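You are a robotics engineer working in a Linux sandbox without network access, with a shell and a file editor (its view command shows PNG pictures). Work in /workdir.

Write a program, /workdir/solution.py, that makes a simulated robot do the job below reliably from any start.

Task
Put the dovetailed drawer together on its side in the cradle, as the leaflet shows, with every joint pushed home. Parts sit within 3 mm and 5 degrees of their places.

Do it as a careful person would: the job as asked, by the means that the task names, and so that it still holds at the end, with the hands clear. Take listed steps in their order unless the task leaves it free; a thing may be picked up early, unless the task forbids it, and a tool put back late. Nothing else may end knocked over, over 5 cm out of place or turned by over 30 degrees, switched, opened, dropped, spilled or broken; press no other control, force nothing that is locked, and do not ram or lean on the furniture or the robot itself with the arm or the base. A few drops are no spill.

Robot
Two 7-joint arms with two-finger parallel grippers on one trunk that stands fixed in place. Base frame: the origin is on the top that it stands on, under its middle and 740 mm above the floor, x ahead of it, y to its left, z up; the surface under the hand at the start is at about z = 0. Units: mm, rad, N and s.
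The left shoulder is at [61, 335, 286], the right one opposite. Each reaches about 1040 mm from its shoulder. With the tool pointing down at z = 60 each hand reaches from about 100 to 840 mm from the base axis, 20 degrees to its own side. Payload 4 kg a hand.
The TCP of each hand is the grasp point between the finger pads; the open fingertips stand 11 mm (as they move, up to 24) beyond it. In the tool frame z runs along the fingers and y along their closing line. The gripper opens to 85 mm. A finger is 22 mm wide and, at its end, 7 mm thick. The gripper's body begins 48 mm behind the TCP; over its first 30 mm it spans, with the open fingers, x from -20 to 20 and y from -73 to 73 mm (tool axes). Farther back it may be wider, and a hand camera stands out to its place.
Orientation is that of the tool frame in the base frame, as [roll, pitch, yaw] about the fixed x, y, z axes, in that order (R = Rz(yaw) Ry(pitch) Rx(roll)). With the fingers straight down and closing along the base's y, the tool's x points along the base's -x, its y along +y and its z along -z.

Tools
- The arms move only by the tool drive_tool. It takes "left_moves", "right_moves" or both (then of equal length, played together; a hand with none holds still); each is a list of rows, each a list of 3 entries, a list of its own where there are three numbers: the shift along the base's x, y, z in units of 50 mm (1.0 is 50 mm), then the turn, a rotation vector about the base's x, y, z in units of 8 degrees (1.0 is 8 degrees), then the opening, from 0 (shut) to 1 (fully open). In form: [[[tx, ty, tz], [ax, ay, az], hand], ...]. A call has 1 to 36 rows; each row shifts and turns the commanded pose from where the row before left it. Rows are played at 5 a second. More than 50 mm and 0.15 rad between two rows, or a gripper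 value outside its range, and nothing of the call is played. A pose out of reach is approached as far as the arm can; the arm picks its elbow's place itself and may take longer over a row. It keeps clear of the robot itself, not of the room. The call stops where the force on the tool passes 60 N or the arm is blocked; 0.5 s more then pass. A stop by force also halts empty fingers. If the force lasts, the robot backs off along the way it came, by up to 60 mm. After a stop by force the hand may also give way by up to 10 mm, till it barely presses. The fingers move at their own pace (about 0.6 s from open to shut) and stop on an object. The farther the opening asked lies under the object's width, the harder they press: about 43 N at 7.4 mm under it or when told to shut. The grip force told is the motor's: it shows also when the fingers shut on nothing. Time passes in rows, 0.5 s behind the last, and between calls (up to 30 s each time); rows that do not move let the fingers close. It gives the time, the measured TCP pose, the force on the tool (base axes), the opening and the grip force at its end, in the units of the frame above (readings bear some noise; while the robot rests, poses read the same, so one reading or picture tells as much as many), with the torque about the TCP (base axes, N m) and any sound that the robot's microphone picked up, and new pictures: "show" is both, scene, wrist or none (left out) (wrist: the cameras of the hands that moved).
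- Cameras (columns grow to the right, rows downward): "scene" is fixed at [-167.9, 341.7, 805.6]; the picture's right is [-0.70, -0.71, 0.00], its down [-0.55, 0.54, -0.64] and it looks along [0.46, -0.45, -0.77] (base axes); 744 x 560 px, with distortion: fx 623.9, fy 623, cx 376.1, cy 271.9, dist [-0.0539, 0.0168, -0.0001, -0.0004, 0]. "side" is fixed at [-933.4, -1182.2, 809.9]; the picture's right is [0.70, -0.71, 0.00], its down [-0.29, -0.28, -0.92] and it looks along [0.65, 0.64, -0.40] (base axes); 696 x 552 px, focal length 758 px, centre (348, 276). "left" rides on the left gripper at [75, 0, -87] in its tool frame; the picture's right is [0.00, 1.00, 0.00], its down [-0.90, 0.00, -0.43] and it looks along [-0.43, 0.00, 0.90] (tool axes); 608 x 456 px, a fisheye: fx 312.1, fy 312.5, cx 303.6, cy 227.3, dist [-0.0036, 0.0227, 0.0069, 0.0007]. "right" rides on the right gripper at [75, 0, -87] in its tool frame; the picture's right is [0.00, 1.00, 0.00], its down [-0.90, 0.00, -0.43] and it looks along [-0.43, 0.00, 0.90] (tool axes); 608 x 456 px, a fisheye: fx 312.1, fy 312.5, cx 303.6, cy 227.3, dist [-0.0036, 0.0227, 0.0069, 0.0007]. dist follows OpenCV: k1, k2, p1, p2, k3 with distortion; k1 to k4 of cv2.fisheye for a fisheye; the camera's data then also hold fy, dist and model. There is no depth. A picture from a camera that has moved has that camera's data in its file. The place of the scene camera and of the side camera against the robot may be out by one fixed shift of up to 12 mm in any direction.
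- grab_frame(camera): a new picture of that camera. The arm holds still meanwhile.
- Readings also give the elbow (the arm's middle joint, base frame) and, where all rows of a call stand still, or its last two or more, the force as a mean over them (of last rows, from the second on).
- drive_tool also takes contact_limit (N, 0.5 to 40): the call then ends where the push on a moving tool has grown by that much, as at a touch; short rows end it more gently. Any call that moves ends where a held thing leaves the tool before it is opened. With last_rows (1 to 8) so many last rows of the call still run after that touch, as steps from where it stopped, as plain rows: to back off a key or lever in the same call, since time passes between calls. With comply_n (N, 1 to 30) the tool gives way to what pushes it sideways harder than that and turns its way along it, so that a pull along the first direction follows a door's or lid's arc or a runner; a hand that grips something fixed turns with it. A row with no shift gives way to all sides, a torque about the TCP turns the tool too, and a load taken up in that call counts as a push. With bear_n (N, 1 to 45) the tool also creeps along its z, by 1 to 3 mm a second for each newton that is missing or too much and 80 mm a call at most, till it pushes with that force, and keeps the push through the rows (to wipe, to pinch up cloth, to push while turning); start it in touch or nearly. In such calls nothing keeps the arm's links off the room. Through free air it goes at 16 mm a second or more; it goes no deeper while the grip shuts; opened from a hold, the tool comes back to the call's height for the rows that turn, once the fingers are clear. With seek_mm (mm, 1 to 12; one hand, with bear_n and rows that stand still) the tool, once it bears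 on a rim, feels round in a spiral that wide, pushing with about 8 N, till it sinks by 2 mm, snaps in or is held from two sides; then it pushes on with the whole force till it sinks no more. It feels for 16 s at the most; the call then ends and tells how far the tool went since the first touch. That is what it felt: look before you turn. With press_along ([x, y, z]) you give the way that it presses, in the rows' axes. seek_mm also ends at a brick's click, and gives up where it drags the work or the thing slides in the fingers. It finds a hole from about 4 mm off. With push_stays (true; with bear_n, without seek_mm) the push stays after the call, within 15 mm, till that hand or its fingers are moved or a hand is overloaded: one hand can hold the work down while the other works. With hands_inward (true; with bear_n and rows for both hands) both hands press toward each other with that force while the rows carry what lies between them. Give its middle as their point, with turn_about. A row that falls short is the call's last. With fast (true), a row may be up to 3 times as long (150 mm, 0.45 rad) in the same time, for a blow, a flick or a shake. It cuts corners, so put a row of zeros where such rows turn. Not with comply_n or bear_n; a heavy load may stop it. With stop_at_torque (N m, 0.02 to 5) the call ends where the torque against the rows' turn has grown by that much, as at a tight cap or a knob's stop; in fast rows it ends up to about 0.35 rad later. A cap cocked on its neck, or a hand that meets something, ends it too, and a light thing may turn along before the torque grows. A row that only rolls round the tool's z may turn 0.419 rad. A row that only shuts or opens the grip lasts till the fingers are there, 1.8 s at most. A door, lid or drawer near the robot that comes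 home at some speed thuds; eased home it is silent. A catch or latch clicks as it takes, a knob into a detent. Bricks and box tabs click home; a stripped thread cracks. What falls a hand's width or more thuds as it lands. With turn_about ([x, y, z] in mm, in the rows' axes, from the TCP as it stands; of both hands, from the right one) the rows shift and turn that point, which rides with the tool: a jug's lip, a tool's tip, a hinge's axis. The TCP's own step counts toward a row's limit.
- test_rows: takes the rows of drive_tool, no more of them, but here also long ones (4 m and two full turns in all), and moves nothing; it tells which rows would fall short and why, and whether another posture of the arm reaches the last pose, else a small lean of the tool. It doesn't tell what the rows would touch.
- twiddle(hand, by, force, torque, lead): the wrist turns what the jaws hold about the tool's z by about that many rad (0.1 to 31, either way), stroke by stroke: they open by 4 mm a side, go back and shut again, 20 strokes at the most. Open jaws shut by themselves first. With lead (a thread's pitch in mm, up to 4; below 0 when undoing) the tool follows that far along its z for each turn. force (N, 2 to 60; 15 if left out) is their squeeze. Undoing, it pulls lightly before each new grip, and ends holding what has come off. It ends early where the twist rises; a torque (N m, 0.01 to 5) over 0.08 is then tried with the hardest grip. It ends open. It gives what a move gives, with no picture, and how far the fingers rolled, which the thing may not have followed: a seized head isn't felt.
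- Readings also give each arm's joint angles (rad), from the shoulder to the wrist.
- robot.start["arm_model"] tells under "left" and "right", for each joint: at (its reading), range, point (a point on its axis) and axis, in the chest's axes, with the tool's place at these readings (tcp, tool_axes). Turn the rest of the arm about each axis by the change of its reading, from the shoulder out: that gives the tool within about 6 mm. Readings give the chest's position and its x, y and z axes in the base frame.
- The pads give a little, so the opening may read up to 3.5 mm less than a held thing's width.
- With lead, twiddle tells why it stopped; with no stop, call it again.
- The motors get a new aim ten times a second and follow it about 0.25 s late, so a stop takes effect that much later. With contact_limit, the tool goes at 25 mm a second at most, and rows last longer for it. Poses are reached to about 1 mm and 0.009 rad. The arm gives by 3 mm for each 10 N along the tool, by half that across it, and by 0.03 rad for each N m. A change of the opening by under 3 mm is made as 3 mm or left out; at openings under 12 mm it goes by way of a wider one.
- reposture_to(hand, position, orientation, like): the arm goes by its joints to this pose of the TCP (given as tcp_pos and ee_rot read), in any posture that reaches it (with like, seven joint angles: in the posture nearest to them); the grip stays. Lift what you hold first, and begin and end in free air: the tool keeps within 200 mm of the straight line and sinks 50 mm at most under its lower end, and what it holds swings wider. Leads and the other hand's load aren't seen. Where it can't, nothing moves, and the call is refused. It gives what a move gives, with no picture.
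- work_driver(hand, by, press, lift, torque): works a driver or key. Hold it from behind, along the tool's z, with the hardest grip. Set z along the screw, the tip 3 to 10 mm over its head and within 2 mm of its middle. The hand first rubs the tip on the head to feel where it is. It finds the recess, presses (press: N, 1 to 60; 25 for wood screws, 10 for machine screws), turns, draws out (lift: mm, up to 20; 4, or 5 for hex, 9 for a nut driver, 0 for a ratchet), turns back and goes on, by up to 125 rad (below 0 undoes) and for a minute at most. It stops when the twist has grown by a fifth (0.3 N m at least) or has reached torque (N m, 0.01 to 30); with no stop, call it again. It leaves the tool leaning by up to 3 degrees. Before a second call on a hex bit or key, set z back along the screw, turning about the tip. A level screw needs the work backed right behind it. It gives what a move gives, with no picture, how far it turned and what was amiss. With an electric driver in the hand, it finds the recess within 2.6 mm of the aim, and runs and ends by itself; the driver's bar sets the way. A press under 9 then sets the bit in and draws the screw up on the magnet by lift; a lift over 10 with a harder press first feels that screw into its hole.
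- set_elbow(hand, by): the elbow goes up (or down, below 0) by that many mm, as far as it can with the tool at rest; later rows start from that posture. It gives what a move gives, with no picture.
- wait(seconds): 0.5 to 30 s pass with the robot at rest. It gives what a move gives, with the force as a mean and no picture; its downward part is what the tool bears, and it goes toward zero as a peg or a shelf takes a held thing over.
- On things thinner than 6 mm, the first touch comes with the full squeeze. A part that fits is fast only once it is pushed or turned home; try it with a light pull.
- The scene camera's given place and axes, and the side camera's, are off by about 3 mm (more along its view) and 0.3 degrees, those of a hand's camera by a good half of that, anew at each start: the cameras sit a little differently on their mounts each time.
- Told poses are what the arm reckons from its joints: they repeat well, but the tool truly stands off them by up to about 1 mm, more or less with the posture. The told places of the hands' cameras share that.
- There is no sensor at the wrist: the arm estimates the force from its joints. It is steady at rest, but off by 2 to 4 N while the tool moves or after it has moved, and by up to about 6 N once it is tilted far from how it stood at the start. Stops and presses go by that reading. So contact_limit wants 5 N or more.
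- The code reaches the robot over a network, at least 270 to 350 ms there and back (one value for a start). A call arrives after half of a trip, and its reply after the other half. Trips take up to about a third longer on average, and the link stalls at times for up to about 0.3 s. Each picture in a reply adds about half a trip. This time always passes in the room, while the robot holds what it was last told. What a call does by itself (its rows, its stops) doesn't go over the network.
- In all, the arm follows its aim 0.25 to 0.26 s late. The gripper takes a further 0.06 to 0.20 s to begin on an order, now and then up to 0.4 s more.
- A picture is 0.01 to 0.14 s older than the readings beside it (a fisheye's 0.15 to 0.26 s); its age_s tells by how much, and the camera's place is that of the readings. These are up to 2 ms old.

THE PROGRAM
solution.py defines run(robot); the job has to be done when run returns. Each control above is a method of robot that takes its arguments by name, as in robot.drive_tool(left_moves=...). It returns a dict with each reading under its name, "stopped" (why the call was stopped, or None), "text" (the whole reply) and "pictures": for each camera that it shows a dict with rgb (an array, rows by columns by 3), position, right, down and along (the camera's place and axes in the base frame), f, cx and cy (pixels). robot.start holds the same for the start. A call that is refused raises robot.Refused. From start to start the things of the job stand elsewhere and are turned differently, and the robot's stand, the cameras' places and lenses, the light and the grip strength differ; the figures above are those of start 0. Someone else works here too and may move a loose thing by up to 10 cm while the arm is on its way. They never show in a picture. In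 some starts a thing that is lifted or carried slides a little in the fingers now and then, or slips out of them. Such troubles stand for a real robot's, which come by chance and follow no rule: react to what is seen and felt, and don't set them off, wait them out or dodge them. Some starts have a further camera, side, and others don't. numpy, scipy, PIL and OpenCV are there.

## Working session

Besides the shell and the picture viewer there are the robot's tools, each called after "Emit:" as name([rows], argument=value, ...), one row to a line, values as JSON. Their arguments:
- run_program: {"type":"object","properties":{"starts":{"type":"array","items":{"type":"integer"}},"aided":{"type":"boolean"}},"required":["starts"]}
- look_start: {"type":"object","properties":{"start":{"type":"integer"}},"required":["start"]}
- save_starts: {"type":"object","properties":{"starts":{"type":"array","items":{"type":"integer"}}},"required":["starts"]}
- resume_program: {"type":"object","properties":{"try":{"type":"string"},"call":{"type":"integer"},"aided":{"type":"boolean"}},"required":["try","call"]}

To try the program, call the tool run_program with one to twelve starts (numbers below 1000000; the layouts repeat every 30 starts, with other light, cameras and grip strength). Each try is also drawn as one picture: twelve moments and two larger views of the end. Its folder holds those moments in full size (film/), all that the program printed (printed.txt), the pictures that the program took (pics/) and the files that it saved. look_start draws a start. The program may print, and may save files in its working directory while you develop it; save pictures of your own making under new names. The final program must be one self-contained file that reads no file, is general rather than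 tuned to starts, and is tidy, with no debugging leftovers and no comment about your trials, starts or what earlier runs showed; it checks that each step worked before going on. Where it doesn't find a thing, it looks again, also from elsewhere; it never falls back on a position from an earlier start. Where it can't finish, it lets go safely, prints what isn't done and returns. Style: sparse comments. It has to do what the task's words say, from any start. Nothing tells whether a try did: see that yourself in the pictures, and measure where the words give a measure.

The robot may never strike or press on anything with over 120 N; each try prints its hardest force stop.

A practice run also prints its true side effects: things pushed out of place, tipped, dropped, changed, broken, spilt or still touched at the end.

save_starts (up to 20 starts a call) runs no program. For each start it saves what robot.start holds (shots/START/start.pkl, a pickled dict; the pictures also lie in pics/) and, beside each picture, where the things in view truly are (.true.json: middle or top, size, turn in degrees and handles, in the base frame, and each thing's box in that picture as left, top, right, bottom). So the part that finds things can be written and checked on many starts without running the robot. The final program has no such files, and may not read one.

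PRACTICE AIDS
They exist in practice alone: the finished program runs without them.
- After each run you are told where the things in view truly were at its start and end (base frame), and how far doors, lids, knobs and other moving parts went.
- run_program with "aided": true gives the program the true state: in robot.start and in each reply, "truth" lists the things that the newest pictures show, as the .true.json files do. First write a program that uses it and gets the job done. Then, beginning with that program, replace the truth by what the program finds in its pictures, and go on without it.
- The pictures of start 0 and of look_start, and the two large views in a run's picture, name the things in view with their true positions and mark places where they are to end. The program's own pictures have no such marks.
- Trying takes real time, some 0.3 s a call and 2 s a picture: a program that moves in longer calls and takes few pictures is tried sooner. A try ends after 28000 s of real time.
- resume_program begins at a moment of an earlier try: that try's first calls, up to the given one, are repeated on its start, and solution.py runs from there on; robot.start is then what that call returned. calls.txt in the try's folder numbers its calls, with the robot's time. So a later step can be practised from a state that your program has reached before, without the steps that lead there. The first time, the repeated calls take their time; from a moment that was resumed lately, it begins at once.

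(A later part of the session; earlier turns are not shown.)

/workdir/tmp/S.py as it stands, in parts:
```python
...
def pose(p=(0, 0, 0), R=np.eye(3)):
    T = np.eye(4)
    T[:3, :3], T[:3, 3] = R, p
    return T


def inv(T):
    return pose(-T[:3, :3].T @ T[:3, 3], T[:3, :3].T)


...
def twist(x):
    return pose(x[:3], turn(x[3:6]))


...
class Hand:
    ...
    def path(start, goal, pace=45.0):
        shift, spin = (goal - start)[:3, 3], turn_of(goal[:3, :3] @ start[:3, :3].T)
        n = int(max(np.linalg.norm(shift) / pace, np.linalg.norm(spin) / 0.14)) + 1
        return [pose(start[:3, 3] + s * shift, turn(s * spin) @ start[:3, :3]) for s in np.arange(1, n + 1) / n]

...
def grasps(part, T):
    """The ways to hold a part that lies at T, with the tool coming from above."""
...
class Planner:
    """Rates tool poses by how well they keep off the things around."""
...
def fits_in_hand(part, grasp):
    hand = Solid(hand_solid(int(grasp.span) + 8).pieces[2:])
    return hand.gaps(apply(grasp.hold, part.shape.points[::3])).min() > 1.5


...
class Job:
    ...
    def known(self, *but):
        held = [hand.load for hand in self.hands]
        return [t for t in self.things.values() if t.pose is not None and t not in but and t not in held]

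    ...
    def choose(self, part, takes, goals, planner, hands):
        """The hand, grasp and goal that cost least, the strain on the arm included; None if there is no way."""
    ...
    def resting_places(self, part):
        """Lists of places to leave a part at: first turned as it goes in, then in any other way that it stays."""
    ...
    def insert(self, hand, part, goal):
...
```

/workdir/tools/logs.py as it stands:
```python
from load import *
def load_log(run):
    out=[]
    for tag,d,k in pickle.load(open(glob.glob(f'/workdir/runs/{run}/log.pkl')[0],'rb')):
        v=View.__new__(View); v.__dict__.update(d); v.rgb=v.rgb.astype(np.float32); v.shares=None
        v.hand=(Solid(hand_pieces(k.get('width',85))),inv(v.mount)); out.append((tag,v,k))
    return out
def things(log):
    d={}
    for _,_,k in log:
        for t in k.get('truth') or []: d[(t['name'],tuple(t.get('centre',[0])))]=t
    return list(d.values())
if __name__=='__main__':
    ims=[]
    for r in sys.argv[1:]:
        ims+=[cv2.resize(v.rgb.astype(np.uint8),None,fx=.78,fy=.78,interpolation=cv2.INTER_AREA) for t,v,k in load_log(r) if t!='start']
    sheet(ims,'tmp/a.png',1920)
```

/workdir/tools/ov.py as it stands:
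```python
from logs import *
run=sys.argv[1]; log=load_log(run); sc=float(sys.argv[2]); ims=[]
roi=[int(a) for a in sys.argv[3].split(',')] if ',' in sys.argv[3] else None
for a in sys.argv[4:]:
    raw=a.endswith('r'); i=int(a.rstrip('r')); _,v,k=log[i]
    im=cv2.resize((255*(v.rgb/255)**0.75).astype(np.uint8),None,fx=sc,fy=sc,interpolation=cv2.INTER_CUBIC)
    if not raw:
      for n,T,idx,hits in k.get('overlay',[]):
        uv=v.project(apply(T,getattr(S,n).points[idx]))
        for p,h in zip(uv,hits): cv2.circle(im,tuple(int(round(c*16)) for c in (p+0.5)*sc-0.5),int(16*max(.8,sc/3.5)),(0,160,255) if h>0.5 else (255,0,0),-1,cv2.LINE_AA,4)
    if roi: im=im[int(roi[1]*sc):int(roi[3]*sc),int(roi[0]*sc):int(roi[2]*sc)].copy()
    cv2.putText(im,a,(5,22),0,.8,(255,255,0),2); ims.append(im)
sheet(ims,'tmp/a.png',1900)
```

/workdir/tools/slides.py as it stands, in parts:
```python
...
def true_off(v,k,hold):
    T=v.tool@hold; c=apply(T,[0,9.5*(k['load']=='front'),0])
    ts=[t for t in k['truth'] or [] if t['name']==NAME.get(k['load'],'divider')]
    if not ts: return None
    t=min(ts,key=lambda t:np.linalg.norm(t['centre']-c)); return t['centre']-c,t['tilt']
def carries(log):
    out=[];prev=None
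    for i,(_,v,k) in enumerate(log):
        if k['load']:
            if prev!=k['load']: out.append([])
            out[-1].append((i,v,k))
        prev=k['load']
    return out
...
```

```bash
cd /workdir; grep -h -E 'slip |sight' runs/025_start92/notes.txt | cut -c1-190 | head -70; cat tools/load.py; python - <<'E'
import sys; sys.path.insert(0,'tools')
from slides import *
for r in sorted(glob.glob('runs/025*')):
    log=load_log(r.split('/')[-1]); print(r)
    for c in carries(log):
        h0=c[0][2]['hold']; o=[true_off(v,k,h0) for i,v,k in c]
        if any(x is not None and np.linalg.norm(x[0])>2.5 for x in o):
            print('  %-14s v%d'%(c[0][2]['load'],c[0][0]),' '.join('(%.0f %.0f %.0f t%d)'%(*x[0],x[1]) if x else '-' for x in o[:6]))
E
```

```text
#31 v12 slip front firm=q0.81 n194 x=[-0.05 -0.33 -2.44] best=q0.81 n194 bx=[-0.01 -0.4  -2.68] moved=False
#31 v12 sight front fit=q0.86 n852 x=([0.30 1.52 -0.89 | 1 0 -0] [-0.20 -0.10 -0.09 | 1 -2 -1])
#34 v13 slip front firm=q0.83 n193 x=[ 0.13 -0.22  0.24] best=q0.83 n193 bx=[ 0.15 -0.26  0.14] moved=False
#34 v13 sight front fit=q0.87 n1751 x=([0.27 1.93 -0.27 | 3 1 -0] [-0.12 -0.09 -0.23 | 0 -2 -1])
#36 v14 slip front firm=q0.79 n193 x=[ 0.08 -0.12  0.22] best=q0.79 n193 bx=[ 0.07 -0.12 -0.07] moved=False
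#36 v14 sight front fit=q0.87 n2554 x=([0.43 1.62 -1.20 | 0 1 -0] [-0.09 -0.08 -0.28 | 0 -2 -1])
#65 v19 slip back firm=q0.71 n182 x=[-0.38 -0.62  0.78] best=q0.71 n182 bx=[-0.38 -0.62  0.84] moved=False
#65 v19 sight back fit=q0.78 n1247 x=([-1.61 1.51 -0.43 | -1 3 2] [-0.47 -0.10 -0.49 | 1 1 -2])
#68 v20 slip back firm=q0.79 n180 x=[ 0.07 -0.13  0.66] best=q0.79 n180 bx=[ 0.08 -0.14  0.71] moved=False
#68 v20 sight back fit=q0.75 n2411 x=([-1.28 1.44 -0.45 | -0 3 2] [-0.43 0.03 -0.56 | 1 1 -6])
#70 v21 slip back firm=q0.76 n182 x=[-0.11  0.08  0.77] best=q0.76 n182 bx=[-0.13  0.1   0.93] moved=False
#70 v21 sight back fit=q0.75 n3524 x=([-0.95 1.37 -0.75 | 2 2 1] [-0.47 0.10 -0.52 | 1 1 -9])
#91 v26 slip bottom firm=q0.39 n82 x=[-0.2   1.   -2.18] best=q0.45 n84 bx=[  1.85   4.21 -21.16] moved=False
#91 v26 sight bottom fit=q0.80 n1048 x=([-0.54 2.30 -0.29 | 1 2 -4] [-0.14 0.02 0.48 | 0 -1 -1])
#94 v27 slip bottom firm=q0.51 n82 x=[-0.23  0.84 -1.91] best=q0.55 n84 bx=[  1.96   3.86 -18.92] moved=False
#94 v27 sight bottom fit=q0.81 n1938 x=([-0.72 2.28 -0.39 | 0 2 -6] [1.03 0.09 -0.02 | 0 -0 -0])
#96 v28 slip bottom firm=q0.52 n84 x=[ 0.01  0.08 -0.24] best=q0.53 n84 bx=[  0.13   0.11 -11.84] moved=False
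#96 v28 sight bottom fit=q0.82 n2602 x=([-0.74 2.23 -0.40 | -1 1 -5] [0.98 0.15 -0.35 | 0 1 -1])
#115 v29 slip bottom firm=q0.60 n84 x=[-0.51  0.24 -0.46] best=q0.70 n84 bx=[ -0.43   7.19 -24.51] moved=False
#131 v34 slip bottom firm=q0.58 n84 x=[ 0.25 -0.41  1.34] best=q0.63 n84 bx=[ 1.91 -0.04  6.95] moved=False
#131 v34 sight bottom fit=q0.82 n1043 x=([-0.51 2.74 1.08 | 0 1 -2] [0.19 -0.04 -0.24 | -0 1 1])
#134 v35 slip bottom firm=q0.68 n84 x=[ 0.14 -0.46  1.09] best=q0.72 n82 bx=[-0.06 -0.53 17.41] moved=False
#134 v35 sight bottom fit=q0.83 n1909 x=([-0.26 2.68 -0.01 | -0 0 -3] [0.31 -0.03 -0.49 | 0 2 0])
#136 v36 slip bottom firm=q0.68 n84 x=[ 0.08 -0.37  0.99] best=q0.70 n84 bx=[ 1.56 -0.23 -1.87] moved=False
#136 v36 sight bottom fit=q0.83 n2578 x=([-0.19 2.59 -0.52 | -1 1 -3] [0.37 -0.02 -0.65 | 1 2 0])
#168 v41 slip first divider firm=q0.79 n120 x=[0.41 0.71 3.54] best=q0.79 n121 bx=[-0.8   2.88 11.67] moved=False
#168 v41 sight first divider fit=q0.78 n955 x=([-1.13 2.13 -1.32 | -1 3 -3] [0.46 -0.12 0.59 | 0 3 -1])
#171 v42 slip first divider firm=q0.82 n121 x=[-0.14  0.13 -5.44] best=q0.82 n123 bx=[ 0.09 -0.28 -7.26] moved=False
#171 v42 sight first divider fit=q0.67 n1785 x=([-0.84 2.11 0.19 | 0 -1 6] [0.35 -0.14 0.60 | 1 -3 -1])
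#173 v43 slip first divider firm=q0.87 n121 x=[-0.05 -0.12 -7.38] best=q0.87 n122 bx=[  0.56  -1.19 -11.72] moved=False
#173 v43 sight first divider fit=q0.69 n2596 x=([-0.06 1.85 -0.70 | -1 0 -3] [0.48 -0.14 0.63 | 1 2 -1])
#194 v48 slip second divider firm=q0.72 n120 x=[0.99 0.62 5.16] best=q0.76 n121 bx=[0.52 2.98 3.68] moved=False
#194 v48 sight second divider fit=q0.76 n1086 x=([-0.40 1.99 -0.83 | -1 3 -4] [0.21 -0.21 -0.07 | -0 1 -1])
#197 v49 slip second divider firm=q0.80 n121 x=[0.6 0.5 4.7] best=q0.84 n123 bx=[ 0.75  4.43 -8.94] moved=False
#197 v49 sight second divider fit=q0.78 n2094 x=([-0.42 1.58 -1.13 | -1 4 -3] [0.77 -0.22 0.43 | -1 6 -0])
#199 v50 slip second divider firm=q0.83 n121 x=[-0.04 -0.2  -0.69] best=q0.84 n123 bx=[  0.77   2.33 -18.01] moved=False
#199 v50 sight second divider fit=q0.77 n3063 x=([-0.49 1.54 -1.09 | 0 3 -2] [1.19 -0.20 1.60 | 0 -2 0])
#213 v51 slip second divider firm=q0.83 n123 x=[ 0.02 -0.02 -0.1 ] best=q0.83 n123 bx=[ 0.06 -0.09 -0.33] moved=False
#213 v51 sight second divider fit=q0.82 n984 x=([-0.68 0.91 -0.78 | 1 2 -1] [0.86 -0.23 0.31 | -0 5 -1])
#215 v52 slip second divider firm=q0.81 n121 x=[-0.24 -0.47 -1.13] best=q0.83 n123 bx=[  0.62   0.63 -14.8 ] moved=False
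#215 v52 sight second divider fit=q0.80 n1899 x=([-0.60 0.69 -0.51 | 0 1 -0] [0.67 -0.24 -0.13 | -1 3 -1])
#228 v53 slip second divider firm=q0.82 n121 x=[-0.02  0.04  0.63] best=q0.82 n121 bx=[  0.34   2.36 -10.98] moved=False
#228 v53 sight second divider fit=q0.82 n983 x=([-0.75 0.64 -0.54 | 1 1 1] [0.55 -0.19 0.22 | -0 4 -1])
#230 v54 slip second divider firm=q0.83 n121 x=[ 0.02  0.09 -0.09] best=q0.84 n121 bx=[ 0.07  2.77 -9.11] moved=False
#230 v54 sight second divider fit=q0.80 n1899 x=([-0.92 0.62 -0.40 | 0 2 1] [0.57 -0.20 0.27 | -0 4 -0])
#251 v55 slip second divider firm=q0.84 n121 x=[-0.37  0.71 -0.16] best=q0.87 n121 bx=[-1.22  4.91 -3.93] moved=False
#266 v60 slip second divider firm=q0.74 n120 x=[-0.14  0.31 -7.18] best=q0.74 n120 bx=[  0.62  -0.97 -12.39] moved=False
#266 v60 sight second divider fit=q0.79 n1076 x=([-1.33 1.87 -0.58 | -1 3 1] [-0.66 -0.18 -0.81 | 0 2 -1])
#269 v61 slip second divider firm=q0.84 n121 x=[ 0.38 -0.48  4.9 ] best=q0.85 n121 bx=[ 0.94  0.8  -5.57] moved=False
#269 v61 sight second divider fit=q0.79 n2035 x=([-1.14 2.17 -0.24 | -3 2 -3] [-0.54 -0.20 -1.04 | 0 2 -1])
#271 v62 slip second divider firm=q0.84 n121 x=[ 0.55 -0.39 11.08] best=q0.85 n121 bx=[0.73 1.5  3.77] moved=False
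#271 v62 sight second divider fit=q0.77 n2944 x=([-0.81 2.29 -0.50 | -1 2 -1] [-0.36 -0.20 -1.13 | 0 7 -0])
#334 v82 slip upper side firm=q0.76 n383 x=[-0.31 -0.13 -1.06] best=q0.76 n383 bx=[-0.31 -0.12 -1.13] moved=False
#334 v82 sight upper side fit=q0.85 n713 x=([-0.44 2.92 -0.70 | -0 -1 2] [-0.32 -0.01 -0.33 | -0 1 -2])
#337 v83 slip upper side firm=q0.74 n383 x=[ 0.01 -0.    0.13] best=q0.76 n383 bx=[-0.25  0.13  0.12] moved=False
#337 v83 sight upper side fit=q0.82 n1600 x=([0.28 2.96 -1.05 | -0 -4 1] [-0.32 -0.00 -0.34 | -0 1 -2])
#338 v84 slip upper side firm=q0.76 n383 x=[-0.01  0.02  0.02] best=q0.76 n383 bx=[-0.01  0.02  0.04] moved=False
#338 v84 sight upper side fit=q0.80 n2163 x=([-0.93 3.17 -1.05 | 0 1 -4] [-0.32 -0.01 -0.33 | -0 1 -2])
#340 v85 slip upper side firm=q0.79 n383 x=[ 0.8   3.2  -1.01] best=q0.79 n383 bx=[ 0.82  3.27 -1.76] moved=False
#340 v85 sight upper side fit=q0.72 n2758 x=([-1.07 4.03 -0.88 | 3 2 -3] [-0.33 -0.01 -0.31 | -0 1 -2])
#362 v86 slip upper side firm=q0.79 n383 x=[ 0.67  3.16 -7.11] best=q0.79 n383 bx=[ 0.68  3.19 -7.5 ] moved=False
#362 v86 sight upper side fit=q0.84 n904 x=([0.36 3.43 -1.08 | 1 -3 -1] [0.39 -0.04 2.89 | -0 -7 -0])
#363 v87 slip upper side firm=q0.82 n383 x=[ 0.01  0.12 -1.07] best=q0.82 n383 bx=[ 0.01  0.12 -1.1 ] moved=False
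#363 v87 sight upper side fit=q0.83 n1497 x=([-0.78 3.91 -0.81 | 2 1 -6] [0.38 -0.06 2.97 | -1 -8 -0])
#365 v88 slip upper side firm=q0.82 n383 x=[-0.01 -0.02  0.12] best=q0.83 n383 bx=[-0.   -0.03  0.19] moved=False
#365 v88 sight upper side fit=q0.84 n2014 x=([-0.93 3.94 -0.44 | 3 -1 -4] [0.39 -0.07 2.95 | -1 -8 -0])
#387 v89 slip upper side firm=q0.83 n384 x=[ 0.69  2.69 -4.29] best=q0.83 n384 bx=[ 0.7   2.72 -4.62] moved=False
#387 v89 sight upper side fit=q0.83 n884 x=([0.14 3.04 -0.54 | 0 -2 -0] [1.03 -0.01 5.57 | 1 -11 0])
#388 v90 slip upper side firm=q0.83 n384 x=[ 0.09  0.08 -1.52] best=q0.83 n384 bx=[ 0.09  0.08 -1.54] moved=False
#388 v90 sight upper side fit=q0.80 n1548 x=([-1.16 3.45 -0.29 | 2 1 -7] [1.08 -0.02 5.63 | 0 -12 -0])
import sys,pickle,time,glob,json; sys.path[:0]=['/workdir/tools','/workdir/tmp']
open('/workdir/tmp/S.py','w').write(''.join(open(f).read() for f in sorted(glob.glob('/workdir/src/*.py'))))
import S; from S import *; from dbg import *
np.set_printoptions(precision=2,suppress=True,linewidth=200)
S.note=lambda *a,**k:None
runs/025_start101
  bottom         v30 (1 -1 -0 t0) (0 -2 -0 t0) (1 -2 -1 t0)
runs/025_start103
runs/025_start104
  bottom         v39 (-1 -0 -4 t0) (0 0 -5 t0) (0 -0 -4 t0)
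runs/025_start114
runs/025_start92
  bottom         v26 (-0 2 -7 t1) (-0 2 -7 t1) (-0 1 -7 t1) (-2 -0 -7 t0)
  bottom         v34 (-1 2 0 t0) (-0 1 0 t0) (-1 2 -1 t0)
  second divider v48 (-1 0 -5 t0) (-1 1 -4 t0) (-2 0 -5 t0) (-1 1 -5 t0) (-1 1 -4 t0) (-1 0 -3 t0)
  upper side     v82 (-0 -1 -1 t0) (-0 -1 -0 t0) (-1 -2 0 t0) (-0 -1 -4 t0) (-0 -1 -4 t0) (-1 -1 -4 t0)
runs/025_start94
  upper side     v49 (1 -1 -1 t0) (-0 -0 -1 t0) (0 -1 -7 t0) (0 -1 -8 t0)
  second divider v101 (0 -0 -7 t0)
  bottom         v106 (-9 -1 4 t3)
runs/025_start95
  back           v19 (-1 0 -4 t0) (0 -0 -4 t0) (-0 -0 -4 t0)
  upper side     v62 (1 -1 -1 t0) (1 -1 -1 t0) (-0 -1 -7 t0) (1 -1 -7 t0)
runs/025_start97
```

```bash
cd /workdir; cp -r src tmp/bak2; cat > tools/t23.py <<'E'
# t23.py RUN VIEW PART : offline plan from a logged state
from logs import *
S.note=lambda tag,name='',**k: print('  ',tag,name,{a:(np.round(b,2) if not isinstance(b,str) else b) for a,b in k.items()}) if tag=='plan' else None
class R:
    def __init__(s,n): s.start=pickle.load(open(f'shots/{n%30}/start.pkl','rb'))
def job_at(run,i):
    log=load_log(run); job=Job(R(int(run.split('start')[1]))); job.views=[v for t,v,k in log[2:10]]
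    for n,(p,f) in log[i][2]['things'].items(): job.things[n].pose,job.things[n].fitted=p,f
    return job,log
if __name__=='__main__':
    job,log=job_at(sys.argv[1],int(sys.argv[2])); part=job.things[sys.argv[3]]
    if len(sys.argv)>4: part.pose=twist(np.array(eval(sys.argv[4]))*[1,1,1,1e-3,1e-3,1e-3])
    print(part.pose)
    planner=Planner(part,job.known(part))
    gs=list(grasps(part,part.pose)); print(len(gs))
    import collections
    c=collections.Counter((round(g.span),planner.cost(part.pose@inv(g.hold),g.opening)<np.inf,fits_in_hand(part,g)) for g in gs); print(c)
    takes=job.takes(part,planner)
    for cost,g in sorted(takes,key=lambda t:t[0])[:10]: print(round(cost,1),round(g.span),(part.pose@inv(g.hold))[:3,2:].T.ravel(),g.hold[2,2].round(2))
    for goals in job.resting_places(part):
        t0=time.time(); c=job.choose(part,takes,goals,planner,job.hands); print('goals',len(goals),bool(c),time.time()-t0)
E
export OMP_NUM_THREADS=1 OPENBLAS_NUM_THREADS=1; grep -E 'accept front|plan|SETB|approach' runs/025_start103/notes.txt | cut -c1-170 | head -12;  grep -E 'accept front|plan|SETB|approach' runs/025_start114/notes.txt | cut -c1-170 | head -14; python tools/ov.py 025_start103 1.5 - 3r 11r; cp tmp/a.png tmp/b.png; python tools/ov.py 025_start114 1.5 - 11r 21r
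```

```text
#18 v9 accept front ok=True fit=q0.70 c0.58 m0.59 n2164 pose=[475.82 -75.54 20.38 | -890 1330 -431]
#35 v17 accept front ok=True fit=q0.71 c0.58 m0.59 n2160 pose=[475.97 -75.15 19.96 | -886 1324 -430]
#35 v17 SETBACK there is no way to take hold of the front 
#58 v28 accept front ok=True fit=q0.73 c0.58 m0.60 n2242 pose=[476.22 -74.91 20.72 | -890 1324 -437]
#58 v28 SETBACK there is no way to take hold of the front 
#79 v39 accept front ok=True fit=q0.72 c0.62 m0.64 n2069 pose=[475.45 -74.90 21.12 | -888 1328 -435]
#79 v39 plan front hand=right cost=7.03 span=12.00 start=[428.12 -75.47 33.39 | -862 -126 296] end=[144.65 200.00 46.29 | -0 0 0]
#81 v40 accept front ok=True fit=q0.79 c0.76 m0.79 n218 pose=[476.80 -74.96 22.22 | 1726 -501 -1471]
#81 v40 approach front off=[-0.36 -1.15 1.26 | -3132 24 -27]
#81 v40 SETBACK the front isn't where it was seen 
#105 v51 accept front ok=True fit=q0.73 c0.61 m0.63 n2092 pose=[475.70 -75.50 20.87 | -887 1329 -432]
#105 v51 SETBACK there is no way to take hold of the front 
#19 v9 accept front ok=True fit=q0.80 c0.79 m0.80 n1492 pose=[218.25 166.62 28.24 | -1721 772 1724]
#36 v17 accept front ok=True fit=q0.74 c0.80 m0.74 n1833 pose=[219.88 166.27 28.27 | -658 -1471 -668]
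#36 v17 plan front hand=right cost=4.48 span=12.00 start=[219.77 166.19 47.58 | -105 -249 -845] end=[190.00 8.00 47.31 | -137 -237 -1041]
#40 v18 accept front ok=True fit=q0.81 c0.54 m0.62 n226 pose=[218.33 167.09 28.00 | -661 -1467 -661]
#40 v18 approach front off=[-0.27 -0.62 1.63 | 2 1 7]
#41 v19 accept front ok=True fit=q0.80 c0.62 m0.71 n453 pose=[218.37 167.12 28.01 | -660 -1472 -661]
#41 v19 approach front off=[0.00 0.06 -0.00 | 1 -4 -2]
#46 v19 SETBACK the fingers missed the front 
#66 v30 accept front ok=True fit=q0.66 c0.66 m0.62 n2225 pose=[216.41 157.27 22.08 | -27 1734 -1317]
#66 v30 SETBACK there is no way to take hold of the front 
#88 v41 accept front ok=True fit=q0.89 c0.51 m0.64 n2166 pose=[216.82 157.05 22.08 | -1190 -1032 24]
#88 v41 SETBACK there is no way to take hold of the front 
#111 v52 accept front ok=True fit=q0.88 c0.55 m0.68 n2176 pose=[216.69 156.91 21.99 | -1190 -1031 26]
#111 v52 SETBACK there is no way to take hold of the front 
```

View /workdir/tmp/b.png

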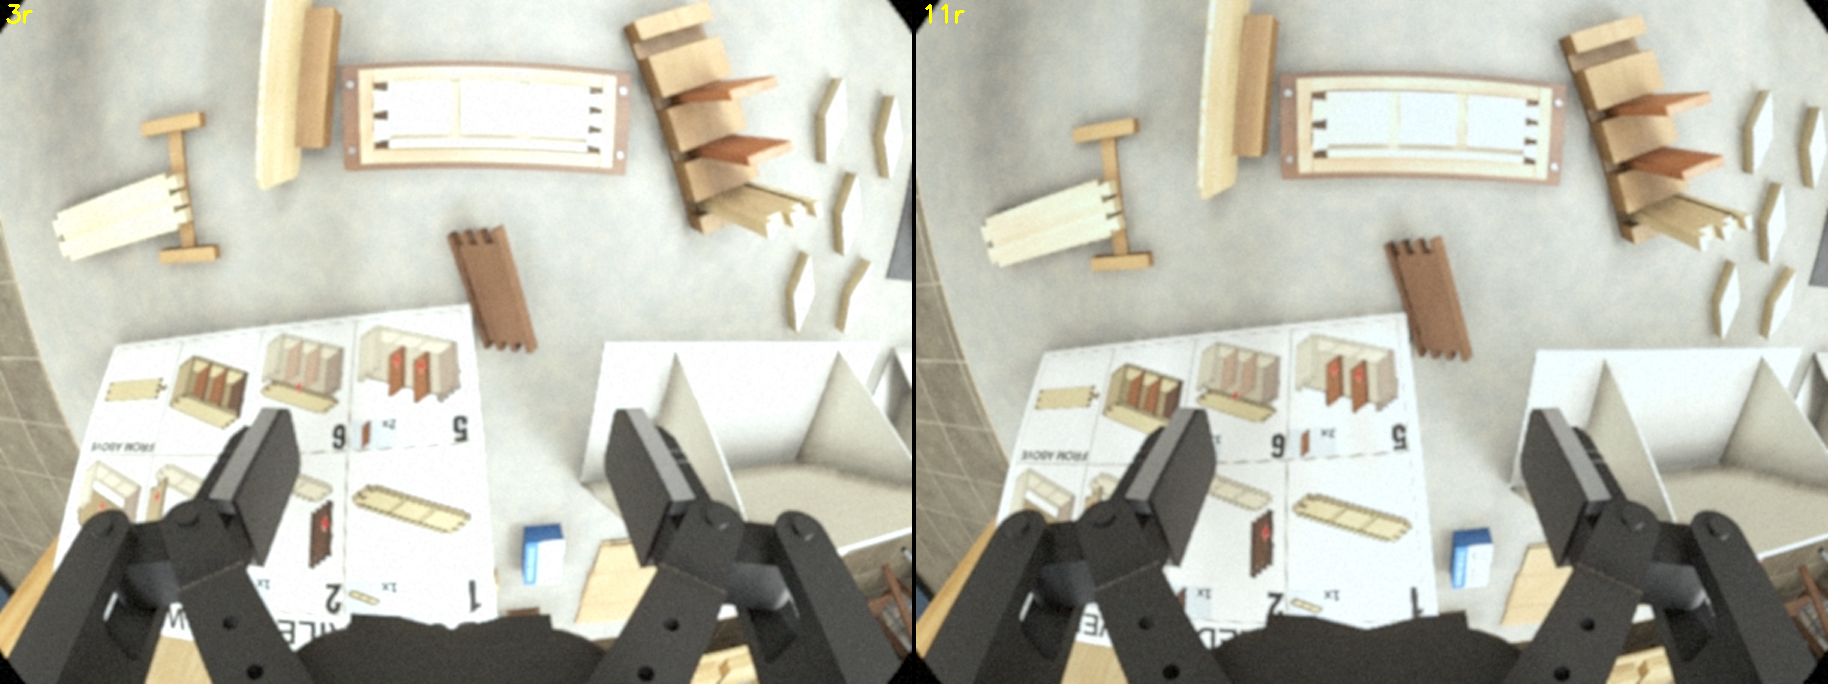

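```bash
cd /workdir; export OMP_NUM_THREADS=1 OPENBLAS_NUM_THREADS=1; python tools/t23.py 025_start103 18 front '[475.82,-75.54,20.38,-890,1330,-431]'; python tools/t23.py 025_start114 42 front '[216.82,157.05,22.08,-1190,-1032,24]'
```

```text
[[  0.23  -0.21   0.95 475.82]
 [ -0.73   0.61   0.31 -75.54]
 [ -0.65  -0.76  -0.01  20.38]
 [  0.     0.     0.     1.  ]]
224
Counter({(56, False, np.True_): 98, (12, False, np.True_): 72, (50, np.True_, np.True_): 38, (12, False, np.False_): 12, (50, False, np.True_): 4})
6.1 50 [ -0.01  -0.    -1.   432.68 -89.52  20.64] -0.0
6.1 50 [ -0.01  -0.    -1.   447.06 -84.86  20.44] -0.0
6.1 50 [ -0.01  -0.    -1.   461.44 -80.2   20.24] -0.0
6.1 50 [ -0.01  -0.    -1.   475.82 -75.54  20.05] -0.0
6.1 50 [ -0.01  -0.    -1.   490.2  -70.88  19.85] -0.0
6.1 50 [ -0.01  -0.    -1.   504.57 -66.22  19.66] -0.0
6.3 50 [  0.23   0.08  -0.97 432.69 -89.52  21.75] 0.26
6.3 50 [  0.23   0.08  -0.97 447.07 -84.86  21.56] 0.26
6.3 50 [  0.23   0.08  -0.97 461.45 -80.2   21.36] 0.26
6.3 50 [  0.23   0.08  -0.97 475.83 -75.54  21.17] 0.26
goals 36 False 0.032701969146728516
goals 108 False 0.10579538345336914
[[  0.57   0.48  -0.67 216.82]
 [  0.51   0.43   0.75 157.05]
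 [  0.64  -0.77  -0.    22.08]
 [  0.     0.     0.     1.  ]]
238
Counter({(56, False, np.True_): 98, (12, False, np.True_): 72, (51, np.True_, np.True_): 25, (12, False, np.False_): 24, (51, False, np.True_): 17, (12, np.True_, np.True_): 2})
2.7 12 [ -0.16  -0.82  -0.56 197.2  200.42  33.9 ] -0.5
3.2 12 [ -0.16  -0.82  -0.56 197.2  200.42  33.9 ] -0.5
6.3 51 [  0.    -0.    -1.   247.05 123.25  22.02] -0.0
6.4 51 [  0.    -0.    -1.   186.59 190.85  21.63] -0.0
6.5 51 [  0.    -0.    -1.   236.98 134.51  21.95] -0.0
6.5 51 [ -0.17   0.19  -0.97 247.05 123.25  23.13] 0.26
6.5 51 [  0.18  -0.2   -0.96 247.05 123.25  23.13] -0.26
6.6 51 [ -0.17   0.19  -0.97 186.58 190.85  22.74] 0.26
6.6 51 [  0.    -0.    -1.   196.67 179.58  21.69] -0.0
6.7 51 [  0.18  -0.2   -0.96 236.97 134.52  23.07] -0.26
goals 36 False 0.1954793930053711
goals 108 False 0.2548835277557373
```

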